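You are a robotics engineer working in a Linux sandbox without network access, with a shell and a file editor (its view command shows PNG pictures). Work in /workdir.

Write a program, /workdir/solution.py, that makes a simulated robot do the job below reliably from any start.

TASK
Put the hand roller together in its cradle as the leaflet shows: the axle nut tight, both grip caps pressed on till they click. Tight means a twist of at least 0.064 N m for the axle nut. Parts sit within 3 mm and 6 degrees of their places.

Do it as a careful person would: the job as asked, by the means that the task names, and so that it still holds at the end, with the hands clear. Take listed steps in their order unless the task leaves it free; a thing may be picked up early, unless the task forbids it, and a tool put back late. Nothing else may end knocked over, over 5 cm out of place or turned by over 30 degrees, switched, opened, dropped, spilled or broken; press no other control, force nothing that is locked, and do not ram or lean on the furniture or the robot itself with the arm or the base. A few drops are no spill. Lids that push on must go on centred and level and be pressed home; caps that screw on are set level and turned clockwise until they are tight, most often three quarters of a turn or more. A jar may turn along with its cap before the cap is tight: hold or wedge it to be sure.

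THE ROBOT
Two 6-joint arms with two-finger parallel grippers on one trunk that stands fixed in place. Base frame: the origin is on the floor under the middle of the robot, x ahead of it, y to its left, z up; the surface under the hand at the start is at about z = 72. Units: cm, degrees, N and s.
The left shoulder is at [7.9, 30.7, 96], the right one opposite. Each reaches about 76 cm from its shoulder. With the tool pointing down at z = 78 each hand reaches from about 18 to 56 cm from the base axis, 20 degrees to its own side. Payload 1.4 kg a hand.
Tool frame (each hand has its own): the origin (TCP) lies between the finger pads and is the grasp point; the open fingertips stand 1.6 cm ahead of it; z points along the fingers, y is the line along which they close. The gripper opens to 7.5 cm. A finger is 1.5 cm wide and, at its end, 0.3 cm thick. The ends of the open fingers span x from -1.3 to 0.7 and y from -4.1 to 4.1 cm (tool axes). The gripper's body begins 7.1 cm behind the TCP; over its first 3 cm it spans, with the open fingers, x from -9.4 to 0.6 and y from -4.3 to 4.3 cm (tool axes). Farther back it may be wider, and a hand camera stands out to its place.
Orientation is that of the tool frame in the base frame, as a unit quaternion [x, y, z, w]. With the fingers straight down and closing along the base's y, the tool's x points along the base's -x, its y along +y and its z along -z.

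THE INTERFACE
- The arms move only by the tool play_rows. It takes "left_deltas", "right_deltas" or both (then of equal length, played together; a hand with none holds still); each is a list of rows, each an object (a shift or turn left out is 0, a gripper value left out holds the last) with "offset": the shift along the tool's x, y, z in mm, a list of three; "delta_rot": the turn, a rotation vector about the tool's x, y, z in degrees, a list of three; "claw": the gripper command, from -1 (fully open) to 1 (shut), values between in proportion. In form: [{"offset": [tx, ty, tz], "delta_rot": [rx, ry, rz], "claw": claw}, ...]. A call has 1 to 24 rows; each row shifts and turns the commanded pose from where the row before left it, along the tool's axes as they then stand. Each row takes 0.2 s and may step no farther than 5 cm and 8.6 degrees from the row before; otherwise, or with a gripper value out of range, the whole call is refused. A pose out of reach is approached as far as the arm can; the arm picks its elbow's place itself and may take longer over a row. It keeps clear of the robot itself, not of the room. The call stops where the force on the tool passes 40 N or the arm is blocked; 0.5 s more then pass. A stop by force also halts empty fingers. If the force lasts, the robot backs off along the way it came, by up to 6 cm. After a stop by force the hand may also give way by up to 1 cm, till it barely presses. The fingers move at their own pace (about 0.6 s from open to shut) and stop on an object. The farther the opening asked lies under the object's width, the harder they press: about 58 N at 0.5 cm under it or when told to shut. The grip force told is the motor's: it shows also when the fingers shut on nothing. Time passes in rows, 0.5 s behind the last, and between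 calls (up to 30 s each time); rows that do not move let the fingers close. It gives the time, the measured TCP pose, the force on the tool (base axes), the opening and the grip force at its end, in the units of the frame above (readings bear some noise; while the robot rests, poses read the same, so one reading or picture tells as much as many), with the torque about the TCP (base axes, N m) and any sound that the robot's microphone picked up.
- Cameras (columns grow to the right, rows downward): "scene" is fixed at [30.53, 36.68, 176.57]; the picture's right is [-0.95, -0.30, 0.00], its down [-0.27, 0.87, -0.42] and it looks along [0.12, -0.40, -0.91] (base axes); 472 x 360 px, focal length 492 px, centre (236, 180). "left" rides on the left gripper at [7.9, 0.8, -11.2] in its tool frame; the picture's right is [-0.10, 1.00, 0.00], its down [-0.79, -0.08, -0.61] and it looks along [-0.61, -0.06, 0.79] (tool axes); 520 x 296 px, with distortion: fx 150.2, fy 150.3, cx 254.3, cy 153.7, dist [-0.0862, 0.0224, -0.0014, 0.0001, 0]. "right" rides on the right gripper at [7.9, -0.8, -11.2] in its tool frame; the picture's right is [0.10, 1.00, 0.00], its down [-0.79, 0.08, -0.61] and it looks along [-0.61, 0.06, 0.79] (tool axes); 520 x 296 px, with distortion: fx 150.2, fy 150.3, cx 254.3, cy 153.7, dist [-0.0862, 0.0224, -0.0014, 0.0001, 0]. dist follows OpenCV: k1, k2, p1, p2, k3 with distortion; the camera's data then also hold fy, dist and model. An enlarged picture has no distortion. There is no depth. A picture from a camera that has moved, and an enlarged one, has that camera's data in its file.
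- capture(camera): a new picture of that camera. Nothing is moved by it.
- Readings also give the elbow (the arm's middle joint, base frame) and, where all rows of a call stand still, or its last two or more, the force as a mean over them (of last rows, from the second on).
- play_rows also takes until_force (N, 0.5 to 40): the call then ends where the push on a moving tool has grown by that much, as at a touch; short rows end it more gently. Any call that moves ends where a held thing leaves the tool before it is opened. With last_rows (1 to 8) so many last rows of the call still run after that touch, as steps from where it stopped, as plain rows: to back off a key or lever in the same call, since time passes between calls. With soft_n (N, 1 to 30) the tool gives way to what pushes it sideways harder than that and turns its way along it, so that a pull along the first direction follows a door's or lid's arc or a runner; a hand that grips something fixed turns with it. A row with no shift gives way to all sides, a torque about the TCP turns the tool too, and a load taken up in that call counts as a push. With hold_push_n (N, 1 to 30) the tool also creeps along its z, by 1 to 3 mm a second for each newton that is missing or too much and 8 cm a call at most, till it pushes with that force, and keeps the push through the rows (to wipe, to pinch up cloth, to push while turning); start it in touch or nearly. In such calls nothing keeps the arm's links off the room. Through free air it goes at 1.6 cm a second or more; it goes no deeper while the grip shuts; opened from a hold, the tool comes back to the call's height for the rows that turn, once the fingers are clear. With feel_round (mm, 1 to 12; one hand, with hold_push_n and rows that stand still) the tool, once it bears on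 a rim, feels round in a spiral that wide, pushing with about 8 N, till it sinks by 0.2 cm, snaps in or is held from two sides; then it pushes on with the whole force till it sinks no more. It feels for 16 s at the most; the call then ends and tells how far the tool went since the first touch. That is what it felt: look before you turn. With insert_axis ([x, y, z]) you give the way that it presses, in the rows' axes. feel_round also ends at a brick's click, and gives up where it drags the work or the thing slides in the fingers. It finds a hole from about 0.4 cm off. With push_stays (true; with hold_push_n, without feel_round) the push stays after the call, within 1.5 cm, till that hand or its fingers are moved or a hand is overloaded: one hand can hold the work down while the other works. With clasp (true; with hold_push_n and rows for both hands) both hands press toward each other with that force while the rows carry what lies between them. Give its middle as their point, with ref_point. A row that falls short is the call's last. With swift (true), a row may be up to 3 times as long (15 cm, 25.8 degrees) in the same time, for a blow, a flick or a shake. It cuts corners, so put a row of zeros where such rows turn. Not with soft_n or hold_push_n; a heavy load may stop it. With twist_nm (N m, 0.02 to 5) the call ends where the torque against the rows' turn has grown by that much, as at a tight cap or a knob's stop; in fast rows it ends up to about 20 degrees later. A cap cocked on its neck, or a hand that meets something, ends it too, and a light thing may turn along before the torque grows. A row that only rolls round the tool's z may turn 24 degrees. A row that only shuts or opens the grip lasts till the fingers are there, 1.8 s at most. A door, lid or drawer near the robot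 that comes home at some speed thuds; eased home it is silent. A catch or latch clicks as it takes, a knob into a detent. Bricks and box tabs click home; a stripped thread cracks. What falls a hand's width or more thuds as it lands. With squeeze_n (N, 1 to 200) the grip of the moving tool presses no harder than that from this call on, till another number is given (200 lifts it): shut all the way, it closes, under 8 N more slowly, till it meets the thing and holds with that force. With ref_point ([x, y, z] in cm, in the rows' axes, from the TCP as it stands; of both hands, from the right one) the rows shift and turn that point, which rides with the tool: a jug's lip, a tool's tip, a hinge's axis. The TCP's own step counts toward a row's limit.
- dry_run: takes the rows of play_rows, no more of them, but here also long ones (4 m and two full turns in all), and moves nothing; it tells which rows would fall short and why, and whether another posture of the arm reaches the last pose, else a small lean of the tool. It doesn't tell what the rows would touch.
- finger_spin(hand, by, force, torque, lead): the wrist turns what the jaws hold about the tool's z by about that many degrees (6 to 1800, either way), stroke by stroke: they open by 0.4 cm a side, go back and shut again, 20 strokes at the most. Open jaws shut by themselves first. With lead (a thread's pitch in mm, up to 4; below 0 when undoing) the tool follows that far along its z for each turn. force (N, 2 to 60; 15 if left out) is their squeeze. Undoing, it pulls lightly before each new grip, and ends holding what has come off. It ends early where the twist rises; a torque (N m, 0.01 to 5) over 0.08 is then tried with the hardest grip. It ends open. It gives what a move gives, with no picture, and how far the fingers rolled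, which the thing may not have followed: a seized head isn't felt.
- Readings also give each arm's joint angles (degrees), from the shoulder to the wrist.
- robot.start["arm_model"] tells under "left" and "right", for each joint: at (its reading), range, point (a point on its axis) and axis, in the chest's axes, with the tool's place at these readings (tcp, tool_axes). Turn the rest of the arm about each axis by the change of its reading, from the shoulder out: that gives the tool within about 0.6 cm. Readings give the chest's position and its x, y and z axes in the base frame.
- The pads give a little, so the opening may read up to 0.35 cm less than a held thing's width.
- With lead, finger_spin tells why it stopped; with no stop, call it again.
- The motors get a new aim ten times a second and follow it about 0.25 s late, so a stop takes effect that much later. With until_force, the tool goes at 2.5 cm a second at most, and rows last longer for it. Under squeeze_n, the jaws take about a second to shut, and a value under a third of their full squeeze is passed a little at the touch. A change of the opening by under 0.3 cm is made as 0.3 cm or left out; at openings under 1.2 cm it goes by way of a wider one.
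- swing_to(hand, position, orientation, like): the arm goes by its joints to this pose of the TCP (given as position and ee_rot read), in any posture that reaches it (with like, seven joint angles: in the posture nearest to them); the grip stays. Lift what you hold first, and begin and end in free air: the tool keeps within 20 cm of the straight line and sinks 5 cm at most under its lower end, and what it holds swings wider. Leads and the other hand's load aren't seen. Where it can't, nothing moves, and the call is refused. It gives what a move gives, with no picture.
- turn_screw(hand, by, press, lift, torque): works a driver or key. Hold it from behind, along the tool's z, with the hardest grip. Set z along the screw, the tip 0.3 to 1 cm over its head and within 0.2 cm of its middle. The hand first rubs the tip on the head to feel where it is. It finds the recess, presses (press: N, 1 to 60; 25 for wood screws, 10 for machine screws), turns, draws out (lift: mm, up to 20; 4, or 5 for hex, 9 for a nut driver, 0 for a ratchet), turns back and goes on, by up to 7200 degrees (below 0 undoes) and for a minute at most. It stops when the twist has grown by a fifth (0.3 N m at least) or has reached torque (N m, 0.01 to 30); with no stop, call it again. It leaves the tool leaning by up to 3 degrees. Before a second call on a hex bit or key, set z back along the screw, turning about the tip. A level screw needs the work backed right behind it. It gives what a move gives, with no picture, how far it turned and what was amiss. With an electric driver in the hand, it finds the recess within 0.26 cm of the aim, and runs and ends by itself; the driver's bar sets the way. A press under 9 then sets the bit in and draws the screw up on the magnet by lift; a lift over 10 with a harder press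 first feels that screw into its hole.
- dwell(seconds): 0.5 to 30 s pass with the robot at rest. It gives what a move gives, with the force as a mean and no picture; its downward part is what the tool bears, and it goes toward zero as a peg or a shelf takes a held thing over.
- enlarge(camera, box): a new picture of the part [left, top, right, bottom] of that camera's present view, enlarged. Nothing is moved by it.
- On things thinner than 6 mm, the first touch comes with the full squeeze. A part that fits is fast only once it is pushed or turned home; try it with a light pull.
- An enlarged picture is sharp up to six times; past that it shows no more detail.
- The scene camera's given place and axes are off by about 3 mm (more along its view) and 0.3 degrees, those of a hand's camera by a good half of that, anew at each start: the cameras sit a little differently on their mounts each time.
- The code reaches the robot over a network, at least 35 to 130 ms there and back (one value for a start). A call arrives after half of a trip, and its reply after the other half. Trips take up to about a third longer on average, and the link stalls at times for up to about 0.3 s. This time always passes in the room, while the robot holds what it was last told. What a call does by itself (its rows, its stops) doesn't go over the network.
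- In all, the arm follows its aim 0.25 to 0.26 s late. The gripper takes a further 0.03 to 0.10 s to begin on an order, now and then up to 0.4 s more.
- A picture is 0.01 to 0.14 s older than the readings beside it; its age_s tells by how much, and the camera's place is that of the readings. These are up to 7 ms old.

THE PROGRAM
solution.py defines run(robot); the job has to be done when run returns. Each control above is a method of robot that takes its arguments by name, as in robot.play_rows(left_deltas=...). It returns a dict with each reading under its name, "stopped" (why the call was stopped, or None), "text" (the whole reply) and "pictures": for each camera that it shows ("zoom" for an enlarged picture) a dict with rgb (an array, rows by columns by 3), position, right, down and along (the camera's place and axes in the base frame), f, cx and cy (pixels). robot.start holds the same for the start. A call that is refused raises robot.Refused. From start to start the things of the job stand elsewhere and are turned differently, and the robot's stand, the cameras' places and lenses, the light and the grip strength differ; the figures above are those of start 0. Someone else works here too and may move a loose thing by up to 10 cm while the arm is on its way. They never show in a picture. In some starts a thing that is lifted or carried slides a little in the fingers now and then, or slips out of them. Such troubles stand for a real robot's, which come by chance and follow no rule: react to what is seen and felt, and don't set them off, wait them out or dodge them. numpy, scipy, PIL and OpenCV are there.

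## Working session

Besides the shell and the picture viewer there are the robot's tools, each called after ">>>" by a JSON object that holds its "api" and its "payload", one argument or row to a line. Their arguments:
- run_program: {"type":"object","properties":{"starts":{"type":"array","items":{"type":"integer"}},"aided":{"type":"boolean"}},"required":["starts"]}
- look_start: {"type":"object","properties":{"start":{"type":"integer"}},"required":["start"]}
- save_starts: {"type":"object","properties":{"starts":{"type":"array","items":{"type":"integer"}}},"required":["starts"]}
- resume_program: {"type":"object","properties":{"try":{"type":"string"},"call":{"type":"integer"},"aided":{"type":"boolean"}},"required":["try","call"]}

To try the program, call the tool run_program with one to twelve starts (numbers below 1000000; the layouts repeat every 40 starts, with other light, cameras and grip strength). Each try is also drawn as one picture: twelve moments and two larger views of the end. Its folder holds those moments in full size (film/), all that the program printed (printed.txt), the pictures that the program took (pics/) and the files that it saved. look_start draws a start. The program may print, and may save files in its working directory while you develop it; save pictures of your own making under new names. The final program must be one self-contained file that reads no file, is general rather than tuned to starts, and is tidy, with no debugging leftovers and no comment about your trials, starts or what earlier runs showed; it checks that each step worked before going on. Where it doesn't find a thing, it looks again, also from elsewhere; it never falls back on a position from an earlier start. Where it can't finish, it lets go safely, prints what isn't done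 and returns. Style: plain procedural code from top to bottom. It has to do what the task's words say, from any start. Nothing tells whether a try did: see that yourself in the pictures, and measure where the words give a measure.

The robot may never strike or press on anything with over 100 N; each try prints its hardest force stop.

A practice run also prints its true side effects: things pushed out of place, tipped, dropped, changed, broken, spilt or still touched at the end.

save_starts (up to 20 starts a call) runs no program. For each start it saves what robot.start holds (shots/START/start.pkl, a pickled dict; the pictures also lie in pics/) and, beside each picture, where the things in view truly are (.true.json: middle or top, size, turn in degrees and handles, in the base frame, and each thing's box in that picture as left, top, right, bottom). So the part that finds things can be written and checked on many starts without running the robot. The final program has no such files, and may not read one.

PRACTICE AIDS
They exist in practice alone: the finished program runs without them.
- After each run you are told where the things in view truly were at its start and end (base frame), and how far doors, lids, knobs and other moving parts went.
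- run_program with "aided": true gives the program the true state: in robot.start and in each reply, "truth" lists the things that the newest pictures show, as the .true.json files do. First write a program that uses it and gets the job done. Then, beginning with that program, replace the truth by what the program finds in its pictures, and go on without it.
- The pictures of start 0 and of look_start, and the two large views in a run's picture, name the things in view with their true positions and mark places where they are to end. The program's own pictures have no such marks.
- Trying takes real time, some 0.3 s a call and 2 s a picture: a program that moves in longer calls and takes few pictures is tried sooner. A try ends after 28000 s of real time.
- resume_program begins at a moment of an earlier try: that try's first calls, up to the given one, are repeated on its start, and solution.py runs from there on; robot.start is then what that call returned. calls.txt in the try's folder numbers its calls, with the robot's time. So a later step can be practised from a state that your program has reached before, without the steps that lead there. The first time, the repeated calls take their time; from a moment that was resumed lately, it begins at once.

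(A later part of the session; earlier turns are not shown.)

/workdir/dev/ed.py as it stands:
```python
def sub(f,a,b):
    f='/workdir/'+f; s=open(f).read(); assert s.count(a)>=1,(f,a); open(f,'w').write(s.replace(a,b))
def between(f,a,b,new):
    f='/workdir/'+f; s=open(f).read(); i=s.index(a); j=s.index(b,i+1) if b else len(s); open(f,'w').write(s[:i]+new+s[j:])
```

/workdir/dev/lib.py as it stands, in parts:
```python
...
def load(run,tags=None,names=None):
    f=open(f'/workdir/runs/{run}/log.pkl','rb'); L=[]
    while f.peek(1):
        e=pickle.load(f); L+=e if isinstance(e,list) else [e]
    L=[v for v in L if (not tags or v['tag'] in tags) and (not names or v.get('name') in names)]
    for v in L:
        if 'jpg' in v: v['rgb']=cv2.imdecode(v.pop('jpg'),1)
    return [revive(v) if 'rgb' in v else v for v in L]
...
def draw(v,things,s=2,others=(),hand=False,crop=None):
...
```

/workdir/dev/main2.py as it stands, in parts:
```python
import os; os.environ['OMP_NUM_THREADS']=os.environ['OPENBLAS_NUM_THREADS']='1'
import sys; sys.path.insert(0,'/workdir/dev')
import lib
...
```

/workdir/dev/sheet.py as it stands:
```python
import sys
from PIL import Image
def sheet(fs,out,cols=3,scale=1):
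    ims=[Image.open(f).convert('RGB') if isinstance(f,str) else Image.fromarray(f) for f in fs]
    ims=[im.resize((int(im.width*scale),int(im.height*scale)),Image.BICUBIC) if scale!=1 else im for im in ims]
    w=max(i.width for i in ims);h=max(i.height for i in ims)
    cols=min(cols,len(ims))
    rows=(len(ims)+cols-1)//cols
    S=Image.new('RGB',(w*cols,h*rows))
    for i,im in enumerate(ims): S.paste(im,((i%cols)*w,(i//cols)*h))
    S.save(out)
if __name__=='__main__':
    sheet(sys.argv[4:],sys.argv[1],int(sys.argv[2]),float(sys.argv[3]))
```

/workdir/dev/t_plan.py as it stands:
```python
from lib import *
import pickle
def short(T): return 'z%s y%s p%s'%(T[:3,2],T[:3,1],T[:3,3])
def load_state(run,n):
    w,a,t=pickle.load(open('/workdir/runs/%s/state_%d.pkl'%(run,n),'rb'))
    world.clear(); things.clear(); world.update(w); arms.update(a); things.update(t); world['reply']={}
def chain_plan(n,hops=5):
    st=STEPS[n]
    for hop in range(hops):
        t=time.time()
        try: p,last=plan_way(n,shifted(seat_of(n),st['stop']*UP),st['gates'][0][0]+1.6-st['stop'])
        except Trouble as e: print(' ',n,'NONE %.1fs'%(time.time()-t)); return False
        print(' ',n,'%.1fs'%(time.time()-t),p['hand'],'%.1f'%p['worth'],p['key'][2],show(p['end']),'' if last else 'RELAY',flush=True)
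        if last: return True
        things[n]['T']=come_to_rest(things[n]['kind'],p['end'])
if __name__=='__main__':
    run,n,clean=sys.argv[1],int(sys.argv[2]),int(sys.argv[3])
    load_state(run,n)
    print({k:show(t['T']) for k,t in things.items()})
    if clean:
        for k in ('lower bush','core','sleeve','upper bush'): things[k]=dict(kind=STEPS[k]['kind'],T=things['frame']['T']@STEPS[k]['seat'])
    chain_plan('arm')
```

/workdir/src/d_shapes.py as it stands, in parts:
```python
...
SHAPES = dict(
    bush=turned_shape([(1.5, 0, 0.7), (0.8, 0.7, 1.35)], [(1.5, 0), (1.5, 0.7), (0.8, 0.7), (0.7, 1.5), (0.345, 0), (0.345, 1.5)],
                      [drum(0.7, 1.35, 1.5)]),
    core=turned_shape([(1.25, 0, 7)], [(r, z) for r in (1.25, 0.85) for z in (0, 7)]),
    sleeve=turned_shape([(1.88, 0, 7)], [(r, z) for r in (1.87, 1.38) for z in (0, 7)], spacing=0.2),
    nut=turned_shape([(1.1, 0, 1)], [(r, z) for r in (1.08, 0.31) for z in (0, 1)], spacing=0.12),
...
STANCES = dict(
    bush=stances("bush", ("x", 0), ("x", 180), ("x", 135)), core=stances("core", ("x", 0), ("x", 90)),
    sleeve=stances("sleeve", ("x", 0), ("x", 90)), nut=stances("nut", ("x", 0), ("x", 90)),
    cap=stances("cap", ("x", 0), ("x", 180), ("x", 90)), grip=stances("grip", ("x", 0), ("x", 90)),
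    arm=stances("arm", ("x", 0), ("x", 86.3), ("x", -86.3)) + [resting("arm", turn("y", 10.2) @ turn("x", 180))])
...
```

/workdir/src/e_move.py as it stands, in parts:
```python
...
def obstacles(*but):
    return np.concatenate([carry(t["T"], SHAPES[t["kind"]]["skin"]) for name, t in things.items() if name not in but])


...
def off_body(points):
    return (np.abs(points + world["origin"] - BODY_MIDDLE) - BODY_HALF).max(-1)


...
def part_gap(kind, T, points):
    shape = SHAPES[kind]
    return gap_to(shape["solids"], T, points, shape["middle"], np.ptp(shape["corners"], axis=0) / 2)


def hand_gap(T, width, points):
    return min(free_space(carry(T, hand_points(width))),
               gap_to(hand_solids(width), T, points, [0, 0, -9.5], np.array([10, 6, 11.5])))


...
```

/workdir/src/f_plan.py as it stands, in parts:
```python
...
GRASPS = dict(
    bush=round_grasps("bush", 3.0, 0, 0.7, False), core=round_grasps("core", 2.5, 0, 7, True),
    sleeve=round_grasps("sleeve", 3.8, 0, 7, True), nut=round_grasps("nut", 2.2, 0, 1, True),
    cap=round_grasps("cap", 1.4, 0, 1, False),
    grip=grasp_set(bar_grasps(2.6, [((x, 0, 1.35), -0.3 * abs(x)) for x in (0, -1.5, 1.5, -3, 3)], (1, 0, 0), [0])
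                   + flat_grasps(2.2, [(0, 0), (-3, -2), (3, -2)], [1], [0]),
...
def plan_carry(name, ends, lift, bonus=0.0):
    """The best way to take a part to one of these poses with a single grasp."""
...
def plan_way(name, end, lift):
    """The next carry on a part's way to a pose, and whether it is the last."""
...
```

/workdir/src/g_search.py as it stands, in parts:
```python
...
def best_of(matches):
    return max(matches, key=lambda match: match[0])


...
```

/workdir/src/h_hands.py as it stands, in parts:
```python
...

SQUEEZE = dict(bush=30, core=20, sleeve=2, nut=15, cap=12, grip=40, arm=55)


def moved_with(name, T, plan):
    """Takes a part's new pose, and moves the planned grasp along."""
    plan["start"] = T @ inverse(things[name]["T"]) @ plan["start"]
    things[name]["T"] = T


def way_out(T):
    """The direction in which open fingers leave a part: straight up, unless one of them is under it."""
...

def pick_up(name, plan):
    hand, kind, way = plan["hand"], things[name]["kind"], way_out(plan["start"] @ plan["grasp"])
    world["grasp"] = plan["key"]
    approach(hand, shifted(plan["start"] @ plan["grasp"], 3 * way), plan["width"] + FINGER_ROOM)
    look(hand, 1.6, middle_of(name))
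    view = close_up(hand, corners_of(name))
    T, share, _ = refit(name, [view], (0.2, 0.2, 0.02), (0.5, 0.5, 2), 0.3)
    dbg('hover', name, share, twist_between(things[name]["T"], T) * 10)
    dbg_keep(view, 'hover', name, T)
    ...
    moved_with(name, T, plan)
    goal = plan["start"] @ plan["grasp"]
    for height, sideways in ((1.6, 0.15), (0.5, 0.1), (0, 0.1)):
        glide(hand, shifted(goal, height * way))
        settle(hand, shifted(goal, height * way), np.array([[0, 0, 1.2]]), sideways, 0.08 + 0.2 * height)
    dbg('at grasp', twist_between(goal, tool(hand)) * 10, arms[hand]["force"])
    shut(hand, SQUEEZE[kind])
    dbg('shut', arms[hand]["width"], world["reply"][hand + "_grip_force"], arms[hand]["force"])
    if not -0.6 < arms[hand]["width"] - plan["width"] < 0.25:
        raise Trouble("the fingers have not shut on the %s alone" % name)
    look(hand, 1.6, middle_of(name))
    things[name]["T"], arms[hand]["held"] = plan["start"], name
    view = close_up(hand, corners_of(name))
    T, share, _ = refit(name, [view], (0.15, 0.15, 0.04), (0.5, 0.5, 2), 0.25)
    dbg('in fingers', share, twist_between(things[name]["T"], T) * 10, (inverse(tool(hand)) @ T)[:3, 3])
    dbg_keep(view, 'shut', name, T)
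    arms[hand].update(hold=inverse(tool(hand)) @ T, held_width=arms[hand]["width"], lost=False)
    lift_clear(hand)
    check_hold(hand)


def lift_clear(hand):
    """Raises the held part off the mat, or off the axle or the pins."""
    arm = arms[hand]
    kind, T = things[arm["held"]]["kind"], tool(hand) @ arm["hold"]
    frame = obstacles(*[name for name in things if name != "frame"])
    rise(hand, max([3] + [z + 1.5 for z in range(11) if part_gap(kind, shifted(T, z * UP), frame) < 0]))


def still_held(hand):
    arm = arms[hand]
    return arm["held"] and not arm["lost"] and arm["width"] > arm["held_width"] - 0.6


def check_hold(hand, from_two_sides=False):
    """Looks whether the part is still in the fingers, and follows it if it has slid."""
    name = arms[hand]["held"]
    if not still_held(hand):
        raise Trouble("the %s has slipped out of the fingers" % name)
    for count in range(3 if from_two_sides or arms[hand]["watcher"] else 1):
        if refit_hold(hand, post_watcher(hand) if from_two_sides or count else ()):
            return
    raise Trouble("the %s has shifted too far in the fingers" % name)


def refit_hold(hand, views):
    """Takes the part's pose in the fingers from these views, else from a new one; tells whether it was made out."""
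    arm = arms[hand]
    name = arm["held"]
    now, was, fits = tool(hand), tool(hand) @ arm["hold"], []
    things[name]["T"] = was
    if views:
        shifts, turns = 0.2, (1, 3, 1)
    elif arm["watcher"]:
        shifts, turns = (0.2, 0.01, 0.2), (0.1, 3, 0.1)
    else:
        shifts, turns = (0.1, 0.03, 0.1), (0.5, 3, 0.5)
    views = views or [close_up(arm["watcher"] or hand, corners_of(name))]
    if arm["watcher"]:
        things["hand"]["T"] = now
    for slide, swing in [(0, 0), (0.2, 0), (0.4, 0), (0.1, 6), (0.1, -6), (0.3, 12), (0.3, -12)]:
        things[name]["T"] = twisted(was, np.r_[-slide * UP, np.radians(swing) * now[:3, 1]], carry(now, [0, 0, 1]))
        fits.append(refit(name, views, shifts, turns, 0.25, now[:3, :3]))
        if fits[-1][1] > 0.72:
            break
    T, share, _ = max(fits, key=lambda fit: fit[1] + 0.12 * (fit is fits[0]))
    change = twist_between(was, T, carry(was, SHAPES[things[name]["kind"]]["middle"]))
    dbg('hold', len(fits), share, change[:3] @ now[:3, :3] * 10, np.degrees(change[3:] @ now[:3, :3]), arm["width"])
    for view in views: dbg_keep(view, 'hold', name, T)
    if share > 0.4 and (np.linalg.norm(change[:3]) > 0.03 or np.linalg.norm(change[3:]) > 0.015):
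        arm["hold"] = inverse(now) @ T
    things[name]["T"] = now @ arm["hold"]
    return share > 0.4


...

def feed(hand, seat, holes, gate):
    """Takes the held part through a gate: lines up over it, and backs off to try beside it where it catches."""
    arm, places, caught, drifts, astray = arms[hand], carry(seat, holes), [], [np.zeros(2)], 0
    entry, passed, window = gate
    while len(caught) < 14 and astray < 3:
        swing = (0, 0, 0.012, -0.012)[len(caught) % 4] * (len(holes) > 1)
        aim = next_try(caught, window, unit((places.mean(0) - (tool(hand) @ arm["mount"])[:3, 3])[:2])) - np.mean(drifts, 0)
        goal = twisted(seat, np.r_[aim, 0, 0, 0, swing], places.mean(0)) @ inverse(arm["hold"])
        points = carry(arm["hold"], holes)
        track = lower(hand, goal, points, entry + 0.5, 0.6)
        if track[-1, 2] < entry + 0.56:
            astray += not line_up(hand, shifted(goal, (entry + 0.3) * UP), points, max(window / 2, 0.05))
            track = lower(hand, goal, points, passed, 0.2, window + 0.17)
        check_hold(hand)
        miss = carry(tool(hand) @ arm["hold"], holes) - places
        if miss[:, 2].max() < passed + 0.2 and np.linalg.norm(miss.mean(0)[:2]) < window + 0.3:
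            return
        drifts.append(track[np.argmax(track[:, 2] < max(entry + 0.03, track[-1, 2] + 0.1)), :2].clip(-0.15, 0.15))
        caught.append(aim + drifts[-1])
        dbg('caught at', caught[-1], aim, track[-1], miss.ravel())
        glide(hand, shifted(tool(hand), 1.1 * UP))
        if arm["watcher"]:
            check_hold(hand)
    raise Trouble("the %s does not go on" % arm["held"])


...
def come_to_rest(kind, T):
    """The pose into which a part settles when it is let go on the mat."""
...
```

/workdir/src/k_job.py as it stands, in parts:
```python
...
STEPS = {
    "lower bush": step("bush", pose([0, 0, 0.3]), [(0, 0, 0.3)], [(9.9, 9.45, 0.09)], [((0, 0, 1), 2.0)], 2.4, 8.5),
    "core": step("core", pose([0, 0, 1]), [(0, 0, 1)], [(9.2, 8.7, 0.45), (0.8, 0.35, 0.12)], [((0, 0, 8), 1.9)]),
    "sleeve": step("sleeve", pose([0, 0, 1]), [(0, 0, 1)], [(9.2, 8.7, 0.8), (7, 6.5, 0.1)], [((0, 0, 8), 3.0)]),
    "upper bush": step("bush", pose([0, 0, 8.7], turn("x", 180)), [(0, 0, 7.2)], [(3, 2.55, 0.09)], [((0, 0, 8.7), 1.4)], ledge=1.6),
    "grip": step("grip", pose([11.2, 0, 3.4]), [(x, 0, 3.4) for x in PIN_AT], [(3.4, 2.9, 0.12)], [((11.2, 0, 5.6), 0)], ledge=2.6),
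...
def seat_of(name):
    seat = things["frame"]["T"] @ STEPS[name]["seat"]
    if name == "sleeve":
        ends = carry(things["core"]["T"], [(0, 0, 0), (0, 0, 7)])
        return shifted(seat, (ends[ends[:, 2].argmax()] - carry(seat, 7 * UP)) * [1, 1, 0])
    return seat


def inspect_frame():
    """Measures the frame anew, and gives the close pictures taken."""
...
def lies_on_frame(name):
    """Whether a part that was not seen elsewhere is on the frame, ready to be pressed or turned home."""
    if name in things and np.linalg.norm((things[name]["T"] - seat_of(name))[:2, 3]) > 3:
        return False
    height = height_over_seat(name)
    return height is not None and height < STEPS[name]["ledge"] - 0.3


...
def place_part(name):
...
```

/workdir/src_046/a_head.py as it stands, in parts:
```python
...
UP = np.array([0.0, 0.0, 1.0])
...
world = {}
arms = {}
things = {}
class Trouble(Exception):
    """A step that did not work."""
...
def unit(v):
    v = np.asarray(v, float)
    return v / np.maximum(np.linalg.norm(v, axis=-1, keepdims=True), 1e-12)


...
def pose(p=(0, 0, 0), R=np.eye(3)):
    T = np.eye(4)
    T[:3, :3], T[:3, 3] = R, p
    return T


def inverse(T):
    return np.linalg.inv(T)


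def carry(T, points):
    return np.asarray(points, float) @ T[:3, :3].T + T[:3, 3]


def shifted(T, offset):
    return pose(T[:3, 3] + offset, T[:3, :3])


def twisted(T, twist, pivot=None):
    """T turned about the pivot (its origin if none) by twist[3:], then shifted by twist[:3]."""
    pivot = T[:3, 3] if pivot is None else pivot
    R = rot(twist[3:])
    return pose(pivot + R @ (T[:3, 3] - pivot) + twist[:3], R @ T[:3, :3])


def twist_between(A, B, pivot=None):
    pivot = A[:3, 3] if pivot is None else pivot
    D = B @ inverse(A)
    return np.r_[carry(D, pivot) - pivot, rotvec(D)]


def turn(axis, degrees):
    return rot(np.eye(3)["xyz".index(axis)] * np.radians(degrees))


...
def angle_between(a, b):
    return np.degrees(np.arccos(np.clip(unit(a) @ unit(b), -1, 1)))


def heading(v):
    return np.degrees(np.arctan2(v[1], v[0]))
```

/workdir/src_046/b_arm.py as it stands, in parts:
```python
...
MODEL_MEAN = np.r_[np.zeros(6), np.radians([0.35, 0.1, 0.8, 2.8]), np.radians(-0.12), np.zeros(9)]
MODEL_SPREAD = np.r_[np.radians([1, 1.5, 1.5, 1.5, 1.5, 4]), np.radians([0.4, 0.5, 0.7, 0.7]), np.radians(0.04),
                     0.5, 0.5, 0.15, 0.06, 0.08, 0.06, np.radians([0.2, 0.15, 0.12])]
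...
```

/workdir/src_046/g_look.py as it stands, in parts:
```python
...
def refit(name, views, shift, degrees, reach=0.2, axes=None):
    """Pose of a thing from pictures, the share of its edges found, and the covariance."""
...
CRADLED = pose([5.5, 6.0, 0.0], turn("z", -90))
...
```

```bash
cd /workdir; cat > /tmp/e3.py <<'E'
import sys; sys.path.insert(0,'/workdir/dev')
from ed import *
H='src/h_hands.py'
sub(H,'''    if not -0.6 < arms[hand]["width"] - plan["width"] < 0.25:
        raise Trouble("the fingers have not shut on the %s alone" % name)''','''    if not is_about(arms[hand]["width"], plan["width"]):
        raise Trouble("the fingers have missed the %s, or caught something else" % name)''')
sub(H,'''    lift_clear(hand)
    check_hold(hand)
''','''    lift_clear(hand)
    insist_on_hold(hand)
    refit_hold(hand, ())
''')
sub(H,'''def pick_up(name, plan):''','''def is_about(opening, width):
    return max(width - 0.6, 0.1) < opening < width + 0.3


def pick_up(name, plan):''')
sub(H,'''    return arm["held"] and not arm["lost"] and arm["width"] > arm["held_width"] - 0.6
''','''    return arm["held"] and not arm["lost"] and arm["width"] > max(arm["held_width"] - 0.6, 0.1)


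def insist_on_hold(hand):
    if not still_held(hand):
        raise Trouble("the %s has slipped out of the fingers" % arms[hand]["held"])
''')
sub(H,'''    name = arms[hand]["held"]
    if not still_held(hand):
        raise Trouble("the %s has slipped out of the fingers" % name)
    for count''','''    insist_on_hold(hand)
    for count''')
sub(H,'''    raise Trouble("the %s has shifted too far in the fingers" % name)''','''    raise Trouble("the %s has shifted too far in the fingers" % arms[hand]["held"])''')
sub(H,'''def is_about(opening, width):
    return max(width - 0.6, 0.1) < opening < width + 0.3


''','')
sub(H,'''    if not is_about(arms[hand]["width"], plan["width"]):''','''    if not max(plan["width"] - 0.6, 0.1) < arms[hand]["width"] < plan["width"] + 0.25:''')
between(H,'''    for slide, swing in [(0, 0), (0.2, 0)''','''    change = twist_between(was''','''    way = unit(now[2, 1] * now[:3, 1] - UP + 0.1 * now[:3, 2])
    for slide, swing in SLIPS:
        things[name]["T"] = twisted(was, np.r_[slide * way, np.radians(swing) * now[:3, 1]], carry(now, [0, 0, 1]))
        T, share, _ = refit(name, views, shifts, turns, 0.25, now[:3, :3])
        fits.append((share - (0.12 + 0.06 * slip_size((slide, swing)) if fits else 0), T))
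        if fits[-1][0] > 0.66:
            break
    share, T = best_of(fits)
''')
sub(H,'''SQUEEZE = dict(bush=30, core=20, sleeve=2, nut=15, cap=12, grip=40, arm=55)
''','''SQUEEZE = dict(bush=30, core=20, sleeve=2, nut=15, cap=12, grip=40, arm=55)


def slip_size(slip):
    return abs(slip[0]) + abs(slip[1]) / 25


SLIPS = sorted([(slide, swing) for slide in (0, 0.2, -0.2, 0.45, -0.45, 0.7, 0.95, 1.2)
                for swing in (0, 4, -4, 8, -8, 12, -12, 16, -16, 21, -21)], key=slip_size)
''')
sub(H,'''def feed(hand, seat, holes, gate):
    """Takes the held part through a gate: lines up over it, and backs off to try beside it where it catches."""
''','''def feed(hand, seat, holes, gate, threaded):
    """Takes the held part through a gate: lines up over it, and backs off to try beside it where it catches.

    A part that is not yet threaded on the axle may also have sunk beside the gate."""
''')
sub(H,'''passed + 0.2 and np.linalg.norm(miss.mean(0)[:2]) < window + 0.3:''','''passed + 0.2 and (threaded or np.linalg.norm(miss.mean(0)[:2]) < window + 0.3):''')
sub(H,'''        feed(hand, seat, holes, gate)''','''        feed(hand, seat, holes, gate, gate is not gates[0])''')
E
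python3 /tmp/e3.py; sed -n '/^def refit_hold/,/^def lower/p' src/h_hands.py; grep -n -A18 "^def inspect_frame" src/k_job.py;  grep -n -A26 "^def fit_part" src/k_job.py
cat > dev/t_hold.py <<'E'
from lib import *
import lib, multiprocessing as mp
def one(run):
    out=[]; lib.dbg=lambda *a:None; rng=np.random.default_rng(1); world['reply']={}
    V=[v for v in load(run,['hold']) if v['held']]
    for v in V[::2]:
        n=v['name']; things.clear(); things.update({k:dict(t) for k,t in v['things'].items() if k!='hand'})
        t=v['tool']; lib.tool=lambda h:t; lib.close_up=lambda h,p:v; H=inverse(t)@v['fit']; res=[]
        for k in range(2):
            sl,sw=(0,0) if k==0 else (rng.uniform(-.3,.9),rng.uniform(-12,12))
            B=twisted(v['fit'],np.r_[sl*UP,np.radians(-sw)*t[:3,1]],carry(t,[0,0,1]))
            arms.clear(); arms['left']=dict(held=n,hold=inverse(t)@B,watcher=None,width=v['width']); t0=time.time()
            ok=lib.refit_hold('left',()); P=STEPS[n]['holes']
            res+=[ok,np.linalg.norm(carry(t@arms['left']['hold'],P)-carry(v['fit'],P),axis=1).max(),time.time()-t0]
        out.append((run,v['time'],things[n]['kind'],*res))
    return out
if __name__=='__main__':
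    R=[os.path.basename(p) for p in glob.glob('/workdir/runs/045_*') if '48' not in p]+['039_start3','039_start6','039_start8']
    O=sum(mp.Pool(8).map(one,R),[])
    for kind in SQUEEZE:
        A=np.array([o[3:] for o in O if o[2]==kind],float)
        print(kind,len(A),'same: lost',int((A[:,0]==0).sum()),'moved>1mm',int((A[:,1]>.1).sum()),'| slid: lost',int((A[:,3]==0).sum()),'wrong>2mm',int(((A[:,3]==1)&(A[:,4]>.2)).sum()),'median err %.2f'%np.median(A[:,4]),'t %.1f %.1f'%(A[:,2].max(),A[:,5].max()))
    print([o[:5] for o in O if o[4]>.1 or not o[3]])
E
nproc; cd dev; time OMP_NUM_THREADS=1 python3 t_hold.py
```

```text
def refit_hold(hand, views):
    """Takes the part's pose in the fingers from these views, else from a new one; tells whether it was made out."""
    arm = arms[hand]
    name = arm["held"]
    now, was, fits = tool(hand), tool(hand) @ arm["hold"], []
    things[name]["T"] = was
    if views:
        shifts, turns = 0.2, (1, 3, 1)
    elif arm["watcher"]:
        shifts, turns = (0.2, 0.01, 0.2), (0.1, 3, 0.1)
    else:
        shifts, turns = (0.1, 0.03, 0.1), (0.5, 3, 0.5)
    views = views or [close_up(arm["watcher"] or hand, corners_of(name))]
    if arm["watcher"]:
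        things["hand"]["T"] = now
    way = unit(now[2, 1] * now[:3, 1] - UP + 0.1 * now[:3, 2])
    for slide, swing in SLIPS:
        things[name]["T"] = twisted(was, np.r_[slide * way, np.radians(swing) * now[:3, 1]], carry(now, [0, 0, 1]))
        T, share, _ = refit(name, views, shifts, turns, 0.25, now[:3, :3])
        fits.append((share - (0.12 + 0.06 * slip_size((slide, swing)) if fits else 0), T))
        if fits[-1][0] > 0.66:
            break
    share, T = best_of(fits)
    change = twist_between(was, T, carry(was, SHAPES[things[name]["kind"]]["middle"]))
    dbg('hold', len(fits), share, change[:3] @ now[:3, :3] * 10, np.degrees(change[3:] @ now[:3, :3]), arm["width"])
    for view in views: dbg_keep(view, 'hold', name, T)
    if share > 0.4 and (np.linalg.norm(change[:3]) > 0.03 or np.linalg.norm(change[3:]) > 0.015):
        arm["hold"] = inverse(now) @ T
    things[name]["T"] = now @ arm["hold"]
    return share > 0.4


def lower(hand, goal, points, to, step, stray=np.inf):
36:def inspect_frame():
37-    """Measures the frame anew, and gives the close pictures taken."""
38-    tips = [carry(things["frame"]["T"], drum(1.0, z - 1.5, z + 0.5, x)) for x, z in [(0, AXLE_TOP)] + [(x, PIN_TOP) for x in PIN_AT]]
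39-    for distance in (22, 25, 19):
40-        views = [view for view in two_views(corners_of("frame"), *tips, distance=distance) if "fixed" not in view]
41-        was = things["frame"]["T"]
42-        for reach in (0.2,) if world["fitted"] else (0.4, 0.2):
43-            things["frame"]["T"], share, _ = refit("frame", views, (0.1, 0.1, 0.03), (0.2, 0.5, 0.5), reach)
44-        dbg('frame', share, show(things["frame"]["T"]))
45-        dbg_keep(views[0], 'two', 'frame', things["frame"]["T"])
46-        if share > 0.5:
47-            break
48-        things["frame"]["T"] = was if share < 0.35 else things["frame"]["T"]
49-    return views
50-
51-
52-def height_over_seat(name):
53-    """How far a part stands above its seat, by the fit that explains the pictures best; None if it is not there."""
54-    step, fits = STEPS[name], []
133:def fit_part(name):
134-    """Carries out one step, going on from where things then are after each mishap."""
135-    for attempt in range(7):
136-        dbg_checkpoint(name)
137-        try:
138-            if attempt:
139-                free_hands()
140-            afresh = attempt == 0 or attempt % 3 == 0 and name in things and name != "nut"
141-            if afresh or not lies_on_frame(name):
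142-                place_part(name)
143-            if name == "nut":
144-                tighten_nut()
145-            else:
146-                press_home(name)
147-            world["fitted"].append(name)
148-            return
149-        except world["mishaps"] as trouble:
150-            print("Trying again:", trouble)
151-            world["failures"].append(world.pop("grasp", None))
152-    raise Trouble("the %s could not be fitted" % name)
153-
154-
155-def drop_off():
156-    """Lets go of what is still held, as low as it can be brought."""
157-    for hand in HANDS:
158-        if arms[hand]["held"]:
159-            lowest = carry(tool(hand), body_points(hand))[:, 2].min()
2multiprocessing.pool.RemoteTraceback: 
"""
Traceback (most recent call last):
  File "/workdir/dev/t_hold.py", line 13, in one
    ok=lib.refit_hold('left',()); P=STEPS[n]['holes']
  File "/workdir/src/h_hands.py", line 110, in refit_hold
    for view in views: dbg_keep(view, 'hold', name, T)
                       ~~~~~~~~^^^^^^^^^^^^^^^^^^^^^^^
  File "/workdir/dev/lib.py", line 41, in dbg_keep
    keep(v,tag=tag,name=name,fit=T,things={k:dict(t) for k,t in things.items()},time=world['reply'].get('time',0),held=arms[v['hand']]['held'])
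                                                                                                                       ~~~~^^^^^^^^^^^
KeyError: 'right'
"""

The above exception was the direct cause of the following exception:

Traceback (most recent call last):
  File "/workdir/dev/t_hold.py", line 19, in <module>
    O=sum(mp.Pool(8).map(one,R),[])
          ~~~~~~~~~~~~~~^^^^^^^
KeyError: 'right'

real	0m16.446s
user	0m26.457s
sys	0m0.651s
```

```bash
cd /workdir; cat > /tmp/e4.py <<'E'
import sys; sys.path.insert(0,'/workdir/dev')
from ed import *
K='src/k_job.py'
sub(K,'''    for distance in (22, 25, 19):
''','''    shares = []
    for distance in (22, 25, 19):
''')
sub(K,'''        if share > 0.5:
            break
        things["frame"]["T"] = was if share < 0.35 else things["frame"]["T"]
''','''        shares.append(share)
        if share > 0.5:
            break
        things["frame"]["T"] = was if share < 0.35 else things["frame"]["T"]
    if max(shares) < 0.22:
        raise Trouble("the frame is not seen in its cradle")
''')
sub(K,'''            if afresh or not lies_on_frame(name):
                place_part(name)''','''            if afresh or not lies_on_frame(name):
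                if attempt:
                    inspect_frame()
                place_part(name)''')
E
python3 /tmp/e4.py; cd dev; sed -i 's/lib.dbg=lambda \*a:None;/lib.dbg=lib.dbg_keep=lambda *a:None;/; s/mp.Pool(8)/mp.Pool(2)/' t_hold.py; time OMP_NUM_THREADS=1 python3 t_hold.py
```

```text
bush 37 same: lost 0 moved>1mm 0 | slid: lost 0 wrong>2mm 0 median err 0.01 t 0.0 0.2
core 21 same: lost 0 moved>1mm 0 | slid: lost 0 wrong>2mm 2 median err 0.01 t 0.0 0.4
sleeve 40 same: lost 0 moved>1mm 1 | slid: lost 0 wrong>2mm 7 median err 0.03 t 0.0 1.3
nut 15 same: lost 0 moved>1mm 0 | slid: lost 0 wrong>2mm 0 median err 0.01 t 0.0 1.0
cap 38 same: lost 0 moved>1mm 0 | slid: lost 0 wrong>2mm 1 median err 0.03 t 0.0 1.0
grip 15 same: lost 0 moved>1mm 0 | slid: lost 0 wrong>2mm 0 median err 0.01 t 0.0 0.5
arm 15 same: lost 0 moved>1mm 3 | slid: lost 0 wrong>2mm 11 median err 1.17 t 0.0 0.7
[('045_start12', 632.3, 'arm', np.True_, np.float64(0.17202372663923038)), ('045_start18', 303.8, 'sleeve', np.True_, np.float64(0.10006455731736362)), ('039_start6', 679.4, 'arm', np.True_, np.float64(0.10451676618259605)), ('039_start8', 837.2, 'arm', np.True_, np.float64(0.11005188313703686))]
real	0m25.129s
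user	0m44.140s
sys	0m0.378s
```

```bash
cd /workdir/dev; sed -i "s/    print(\[o\[:5\] for o in O if o\[4\]>.1 or not o\[3\]\])/    print([(o[0][4:],int(o[1]),o[2],round(o[7],2),o[-1]) for o in O if o[7]>.15 and o[2]!='arm'])/; s/out.append((run,v\['time'\],things\[n\]\['kind'\],\*res))/out.append((run,v['time'],things[n]['kind'],*res,(round(sl,1),round(sw),L[-1])))/; s/lib.dbg=lib.dbg_keep=lambda \*a:None;/L=[]; lib.dbg=lambda *a:L.append((a[1],round(float(a[2]),2))); lib.dbg_keep=lambda *a:None;/; s/o\[3:\] for/o[3:9] for/" t_hold.py; OMP_NUM_THREADS=1 python3 t_hold.py | tail -1 | sed 's/np.float64//g'
```

```text
[('start9', 259, 'core', (0.7), (0.7, -2, (1, 0.78))), ('start9', 416, 'sleeve', (0.37), (0.4, -11, (21, 0.66))), ('start3', 457, 'sleeve', (0.33), (0.6, -5, (12, 0.69))), ('start3', 519, 'sleeve', (0.74), (0.9, 5, (88, 0.64))), ('start3', 601, 'sleeve', (0.35), (0.3, -5, (12, 0.71))), ('start3', 681, 'sleeve', (0.26), (0.4, 7, (8, 0.7))), ('start6', 216, 'core', (0.32), (0.7, -2, (12, 0.76))), ('start6', 275, 'sleeve', (0.25), (0.4, -11, (17, 0.68))), ('start6', 1661, 'cap', (0.17), (0.3, -9, (17, 0.67))), ('start8', 307, 'sleeve', (0.58), (0.4, -11, (1, 0.67))), ('start8', 1844, 'cap', (0.21), (0.3, -9, (88, 0.64)))]
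```

```bash
cd /workdir; python3 - <<'E'
import sys; sys.path.insert(0,'/workdir/dev')
from ed import *
sub('src/h_hands.py','if fits[-1][0] > 0.66:','if best_of(fits)[0] > 0.82 - 0.06 * slip_size((slide, swing)):')
E
cd dev; OMP_NUM_THREADS=1 python3 t_hold.py | sed 's/np.float64//g'
```

```text
bush 37 same: lost 0 moved>1mm 0 | slid: lost 0 wrong>2mm 0 median err 0.01 t 0.4 1.4
core 21 same: lost 0 moved>1mm 0 | slid: lost 0 wrong>2mm 1 median err 0.01 t 0.1 1.1
sleeve 40 same: lost 0 moved>1mm 1 | slid: lost 0 wrong>2mm 5 median err 0.02 t 1.3 1.4
nut 15 same: lost 0 moved>1mm 0 | slid: lost 0 wrong>2mm 0 median err 0.03 t 0.9 1.1
cap 38 same: lost 0 moved>1mm 0 | slid: lost 0 wrong>2mm 2 median err 0.02 t 1.0 1.0
grip 15 same: lost 0 moved>1mm 0 | slid: lost 0 wrong>2mm 0 median err 0.01 t 0.0 1.0
arm 15 same: lost 0 moved>1mm 3 | slid: lost 0 wrong>2mm 10 median err 0.55 t 0.5 1.3
[('start9', 259, 'core', (0.7), (0.7, -2, (26, 0.78))), ('start3', 457, 'sleeve', (0.33), (0.6, -5, (88, 0.69))), ('start3', 519, 'sleeve', (0.74), (0.9, 5, (88, 0.64))), ('start3', 601, 'sleeve', (0.35), (0.3, -5, (87, 0.71))), ('start3', 681, 'sleeve', (0.26), (0.4, 7, (87, 0.7))), ('start6', 1661, 'cap', (0.31), (0.3, -9, (83, 0.72))), ('start8', 307, 'sleeve', (0.58), (0.4, -11, (88, 0.67))), ('start8', 1844, 'cap', (0.21), (0.3, -9, (88, 0.64)))]
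```

```bash
cd /workdir; python3 - <<'E'
import sys; sys.path.insert(0,'/workdir/dev')
from ed import *
sub('src/h_hands.py','(0.12 + 0.06 * slip_size((slide, swing)) if fits else 0)','(0.06 + 0.05 * slip_size((slide, swing)) if fits else 0)')
sub('src/h_hands.py','> 0.82 - 0.06 * slip_size','> 0.86 - 0.05 * slip_size')
E
cd dev; OMP_NUM_THREADS=1 python3 t_hold.py | sed 's/np.float64//g'
```

```text
bush 37 same: lost 0 moved>1mm 0 | slid: lost 0 wrong>2mm 0 median err 0.01 t 1.0 1.5
core 21 same: lost 0 moved>1mm 0 | slid: lost 0 wrong>2mm 0 median err 0.01 t 0.9 1.2
sleeve 40 same: lost 0 moved>1mm 5 | slid: lost 0 wrong>2mm 5 median err 0.02 t 1.4 1.4
nut 15 same: lost 0 moved>1mm 0 | slid: lost 0 wrong>2mm 0 median err 0.02 t 1.2 1.2
cap 38 same: lost 0 moved>1mm 1 | slid: lost 0 wrong>2mm 2 median err 0.02 t 1.1 1.1
grip 15 same: lost 0 moved>1mm 0 | slid: lost 0 wrong>2mm 0 median err 0.01 t 0.0 0.9
arm 15 same: lost 0 moved>1mm 3 | slid: lost 0 wrong>2mm 9 median err 0.55 t 0.7 1.3
[('start18', 303, 'sleeve', (0.21), (0.6, 1, (88, 0.63))), ('start3', 457, 'sleeve', (0.33), (0.6, -5, (88, 0.75))), ('start3', 519, 'sleeve', (0.27), (0.9, 5, (88, 0.71))), ('start3', 601, 'sleeve', (0.35), (0.3, -5, (83, 0.77))), ('start3', 681, 'sleeve', (0.26), (0.4, 7, (85, 0.77))), ('start6', 1661, 'cap', (0.31), (0.3, -9, (75, 0.78))), ('start8', 1844, 'cap', (0.21), (0.3, -9, (88, 0.71)))]
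```

```bash
cd /workdir/dev; OMP_NUM_THREADS=1 python3 - <<'E'
from lib import *
import lib
lib.dbg=lib.dbg_keep=lambda *a:None; world['reply']={}
ims=[]
for run,ts in (('039_start3',(457,601)),('045_start18',(303,))):
  V=[v for v in load(run,['hold'],['sleeve'])]
  for v in V:
    n='sleeve'; things.clear(); things.update({k:dict(t) for k,t in v['things'].items()})
    t=v['tool']; lib.tool=lambda h:t; lib.close_up=lambda h,p:v
    arms['left']=dict(held=n,hold=inverse(t)@v['fit'],watcher=None,width=v['width'])
    things[n]['T']=v['fit']; s0=refit(n,[v],0.001,0.001)[1]
    lib.refit_hold('left',()); T=things[n]['T']; s1=refit(n,[v],0.001,0.001)[1]
    e=lambda T:carry(T,[(0,0,0),(0,0,7)])
    print(run,int(v['time']),'%.2f %.2f'%(s0,s1),(e(T)-e(v['fit'])).ravel())
    if int(v['time']) in ts: ims+=[draw(v,[(n,v['fit'])],2,crop=(420,592)),draw(v,[(n,T)],2,crop=(420,592))]
sheet(ims,'/workdir/pics/a.png',4)
E
```

```text
039_start3 293 0.76 0.76 [ 0.  0.  0.  0. -0.  0.]
039_start3 296 0.74 0.74 [0. 0. 0. 0. 0. 0.]
039_start3 309 0.75 0.75 [ 0. -0.  0.  0. -0.  0.]
039_start3 319 0.76 0.76 [ 0. -0.  0.  0. -0.  0.]
039_start3 336 0.73 0.80 [ 0.19 -0.06  0.09 -0.34  0.11  0.11]
039_start3 355 0.69 0.80 [ 0.12 -0.05  0.06 -0.25  0.08  0.08]
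039_start3 382 0.79 0.79 [ 0. -0.  0. -0. -0.  0.]
039_start3 395 0.79 0.79 [ 0.  0.  0.  0.  0. -0.]
039_start3 407 0.80 0.80 [-0.  0.  0. -0.  0.  0.]
039_start3 423 0.78 0.78 [-0.  0.  0. -0.  0.  0.]
039_start3 445 0.79 0.79 [0. 0. 0. 0. 0. 0.]
039_start3 457 0.81 0.81 [ 0. -0.  0.  0. -0.  0.]
039_start3 468 0.79 0.79 [0. 0. 0. 0. 0. 0.]
039_start3 483 0.78 0.78 [ 0. -0.  0.  0. -0.  0.]
039_start3 506 0.78 0.78 [-0.  0. -0. -0.  0. -0.]
039_start3 519 0.76 0.83 [-0.11  0.1   0.25 -0.58  0.27  0.26]
039_start3 552 0.81 0.81 [-0.  0.  0. -0.  0.  0.]
039_start3 601 0.84 0.84 [0. 0. 0. 0. 0. 0.]
039_start3 605 0.78 0.78 [-0.  0.  0. -0.  0.  0.]
039_start3 614 0.83 0.83 [ 0. -0.  0.  0. -0.  0.]
039_start3 634 0.85 0.85 [ 0.  0.  0. -0.  0.  0.]
039_start3 648 0.86 0.86 [-0.  0.  0. -0.  0. -0.]
039_start3 659 0.81 0.81 [0. 0. 0. 0. 0. 0.]
039_start3 681 0.71 0.84 [-0.24  0.1   0.08  0.13 -0.04  0.07]
039_start3 696 0.81 0.81 [ 0. -0.  0.  0. -0.  0.]
039_start3 711 0.79 0.79 [ 0.  0. -0.  0.  0. -0.]
039_start3 732 0.77 0.90 [-0.43  0.2   0.25 -0.35  0.13  0.25]
045_start18 281 0.77 0.77 [0. 0. 0. 0. 0. 0.]
045_start18 286 0.81 0.81 [-0.  0.  0. -0.  0.  0.]
045_start18 293 0.84 0.84 [0. 0. 0. 0. 0. 0.]
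045_start18 303 0.54 0.74 [ 0.1  -0.02  0.   -0.09 -0.01  0.04]
```

View /workdir/pics/a.png

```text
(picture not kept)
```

```bash
cd /workdir/dev; cat > t_mc.py <<'E'
from lib import *
import lib, multiprocessing as mp
from t_plan import load_state
import glob
ST=sorted(glob.glob('/workdir/runs/045_start12/state_*.pkl'),key=lambda p:int(p.split('_')[-1][:-4]))[1]
def setup(cx,cy,name,rng):
    load_state('045_start12',int(ST.split('_')[-1][:-4])); lib.dbg=lambda *a:None
    world['origin']=np.array([cx,cy,72.6]); world['failures']=[]; world['dice']=rng
    for a in arms.values(): a['model']=MODEL_MEAN.copy(); a['model'][:6]=rng.normal(0,MODEL_SPREAD[:6]*.7)
    for k in list(things):
        if k not in('frame','fixtures'): del things[k]
    things['frame']['T']=CRADLED
    for k in STEPS:
        if k==name: break
        things[k]=dict(kind=STEPS[k]['kind'],T=CRADLED@STEPS[k]['seat'])
def chain_plan(n):
    st=STEPS[n]
    for hop in range(5):
        try: p,last=plan_way(n,shifted(seat_of(n),st['stop']*UP),st['gates'][0][0]+1.6-st['stop'])
        except Trouble as e: return -1-hop,-99
        if last: return hop,p['worth']
        things[n]['T']=come_to_rest(things[n]['kind'],p['end'])
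    return -9,-99
def one(a):
    seed,name,mode=a; rng=np.random.default_rng(seed)
    cx,cy=rng.choice([37.5,42.5,47.5,52.5,52.5,57.5]),rng.choice([-7,-2,3,8,13]); setup(cx,cy,name,rng); kind=STEPS[name]['kind']; P=obstacles()
    while True:
        s=0 if mode!='drop' else rng.integers(len(STANCES[kind]))
        box=([-14,-16],[12,16]) if mode=='drop' else ([-16,-30],[3,30])
        T=pose([*rng.uniform(*box),0],turn('z',rng.uniform(0,360)))@STANCES[kind][s]
        if mode=='rests': T=pose([-9,6,0.8],turn('z',-90)); break
        if part_gap(kind,T,P)>0.05 and off_body(carry(T,SHAPES[kind]['corners'])).min()>1: break
    things[name]=dict(kind=kind,T=T); t=time.time(); r=chain_plan(name)
    return name,mode,cx,cy,s,carry(T,SHAPES[kind]['middle'])[:2].round(1),round(heading(T[:3,0])),r[0],round(r[1],1),round(time.time()-t,1)
if __name__=='__main__':
    mode,N=sys.argv[1],int(sys.argv[2]); names=sys.argv[3].split(',') if len(sys.argv)>3 else list(STEPS)
    O=mp.Pool(2).map(one,[(s,n,mode) for n in names for s in range(N)],1)
    for n in names:
        o=[x for x in O if x[0]==n]; print(n,'hops',np.bincount([x[7] for x in o if x[7]>=0]),'none',sum(x[7]<0 for x in o),'worst worth',sorted(x[8] for x in o if x[7]>=0)[:3],'t',max(x[9] for x in o))
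        for x in o:
            if x[7]<0: print('    ',*x[2:])
E
export OMP_NUM_THREADS=1 OPENBLAS_NUM_THREADS=1; time python3 t_mc.py rests 20 arm | sed 's/np.float64//g'; time python3 t_mc.py start 16| sed 's/np.float64//g'
```

```text
arm hops [14  6] none 0 worst worth [(-6.6), (-6.6), (-5.1)] t 5.6
lower bush hops [15  1] none 0 worst worth [(-0.9), (-0.9), (-0.8)] t 0.5
core hops [15  1] none 0 worst worth [(-1.1), (-0.9), (-0.9)] t 1.1
sleeve hops [15  1] none 0 worst worth [(-1.4), (-1.2), (-1.2)] t 1.4
upper bush hops [] none 16 worst worth [] t 61.9
     57.5 8 0 [-15.4  13.8] 63 -1 -99 51.4
     47.5 3 0 [ -1.  -11.8] 163 -1 -99 57.2
     57.5 -2 0 [-3.3 -4.6] -132 -1 -99 56.3
     52.5 -7 0 [-4.9 14.3] -16 -1 -99 57.8
     52.5 13 0 [-1. 29.] 133 -1 -99 48.4
     52.5 13 0 [ 2.5 23.9] -56 -1 -99 51.2
     47.5 3 0 [ -1.1 -27.1] 75 -1 -99 50.6
     57.5 8 0 [ 2.9 17.6] -136 -1 -99 45.1
     52.5 -2 0 [-12.3  18.8] 152 -1 -99 54.7
     47.5 13 0 [-0.2 29. ] -78 -1 -99 54.9
     52.5 13 0 [-1.7 19.6] -24 -1 -99 51.0
     37.5 -7 0 [-10.8 -21.7] -76 -1 -99 59.3
     52.5 -2 0 [-11.1  -5. ] 163 -1 -99 61.9
     57.5 13 0 [-7.7 19.1] 147 -1 -99 54.3
     37.5 13 0 [-2.  -6.1] -177 -1 -99 58.0
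     57.5 8 0 [  1.9 -28.9] -40 -1 -99 52.3
grip hops [15  1] none 0 worst worth [(-18.8), (-18.6), (-15.9)] t 3.6
arm hops [7 9] none 0 worst worth [(-7.8), (-4.6), (-4.2)] t 6.7
nut hops [15  1] none 0 worst worth [(-1.3), (-1.3), (-1.2)] t 2.9
near cap hops [15  1] none 0 worst worth [(-1.5), (-1.5), (-1.5)] t 2.2
far cap hops [16] none 0 worst worth [(-2.1), (-1.7), (-1.7)] t 2.5
real	0m28.868s
user	0m54.884s
sys	0m0.144s

real	8m20.027s
user	15m33.825s
sys	0m38.084s
```

```bash
cd /workdir/dev; export OMP_NUM_THREADS=1 OPENBLAS_NUM_THREADS=1; cat > /tmp/ub.py <<'E'
import sys; sys.path.insert(0,'/workdir/dev')
from t_mc import *
rng=np.random.default_rng(0)
for old in (0,1):
    if old:
        hs=lib.hand_solids; lib.hand_solids=lambda w:hs(np.max(w))
    for cx in (42.5,57.5):
        setup(cx,3,'upper bush',rng); things['upper bush']=dict(kind='bush',T=pose([-3,20,0])@STANCES['bush'][1]); t=time.time()
        st=STEPS['upper bush']; end=shifted(seat_of('upper bush'),0.1*UP); G=GRASPS['bush']
        print(old,cx,plan_carry('upper bush',end@G['turns'],4.5)['worth'])
    P=obstacles('upper bush')
    print([(round(angle_between(-(end@G['poses'][k])[:3,2],UP)),round(hand_gap(end@G['poses'][k],(3,3.8),P),2)) for k in range(0,9)])
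E
python3 /tmp/ub.py
```

```text
0 42.5 -0.6800000000000037
0 57.5 -1.5966903091250328
[(0, np.float64(0.32)), (8, np.float64(0.29)), (15, np.float64(0.27)), (22, np.float64(0.29)), (30, np.float64(0.25)), (38, np.float64(0.3)), (45, np.float64(0.23)), (52, np.float64(0.29)), (60, np.float64(-0.63))]
1 42.5 -0.6800000000000037
1 57.5 -1.5578644065938128
[(0, np.float64(0.32)), (8, np.float64(0.29)), (15, np.float64(0.27)), (22, np.float64(0.31)), (30, np.float64(0.25)), (38, np.float64(0.3)), (45, np.float64(0.23)), (52, np.float64(0.29)), (60, np.float64(-0.63))]
```

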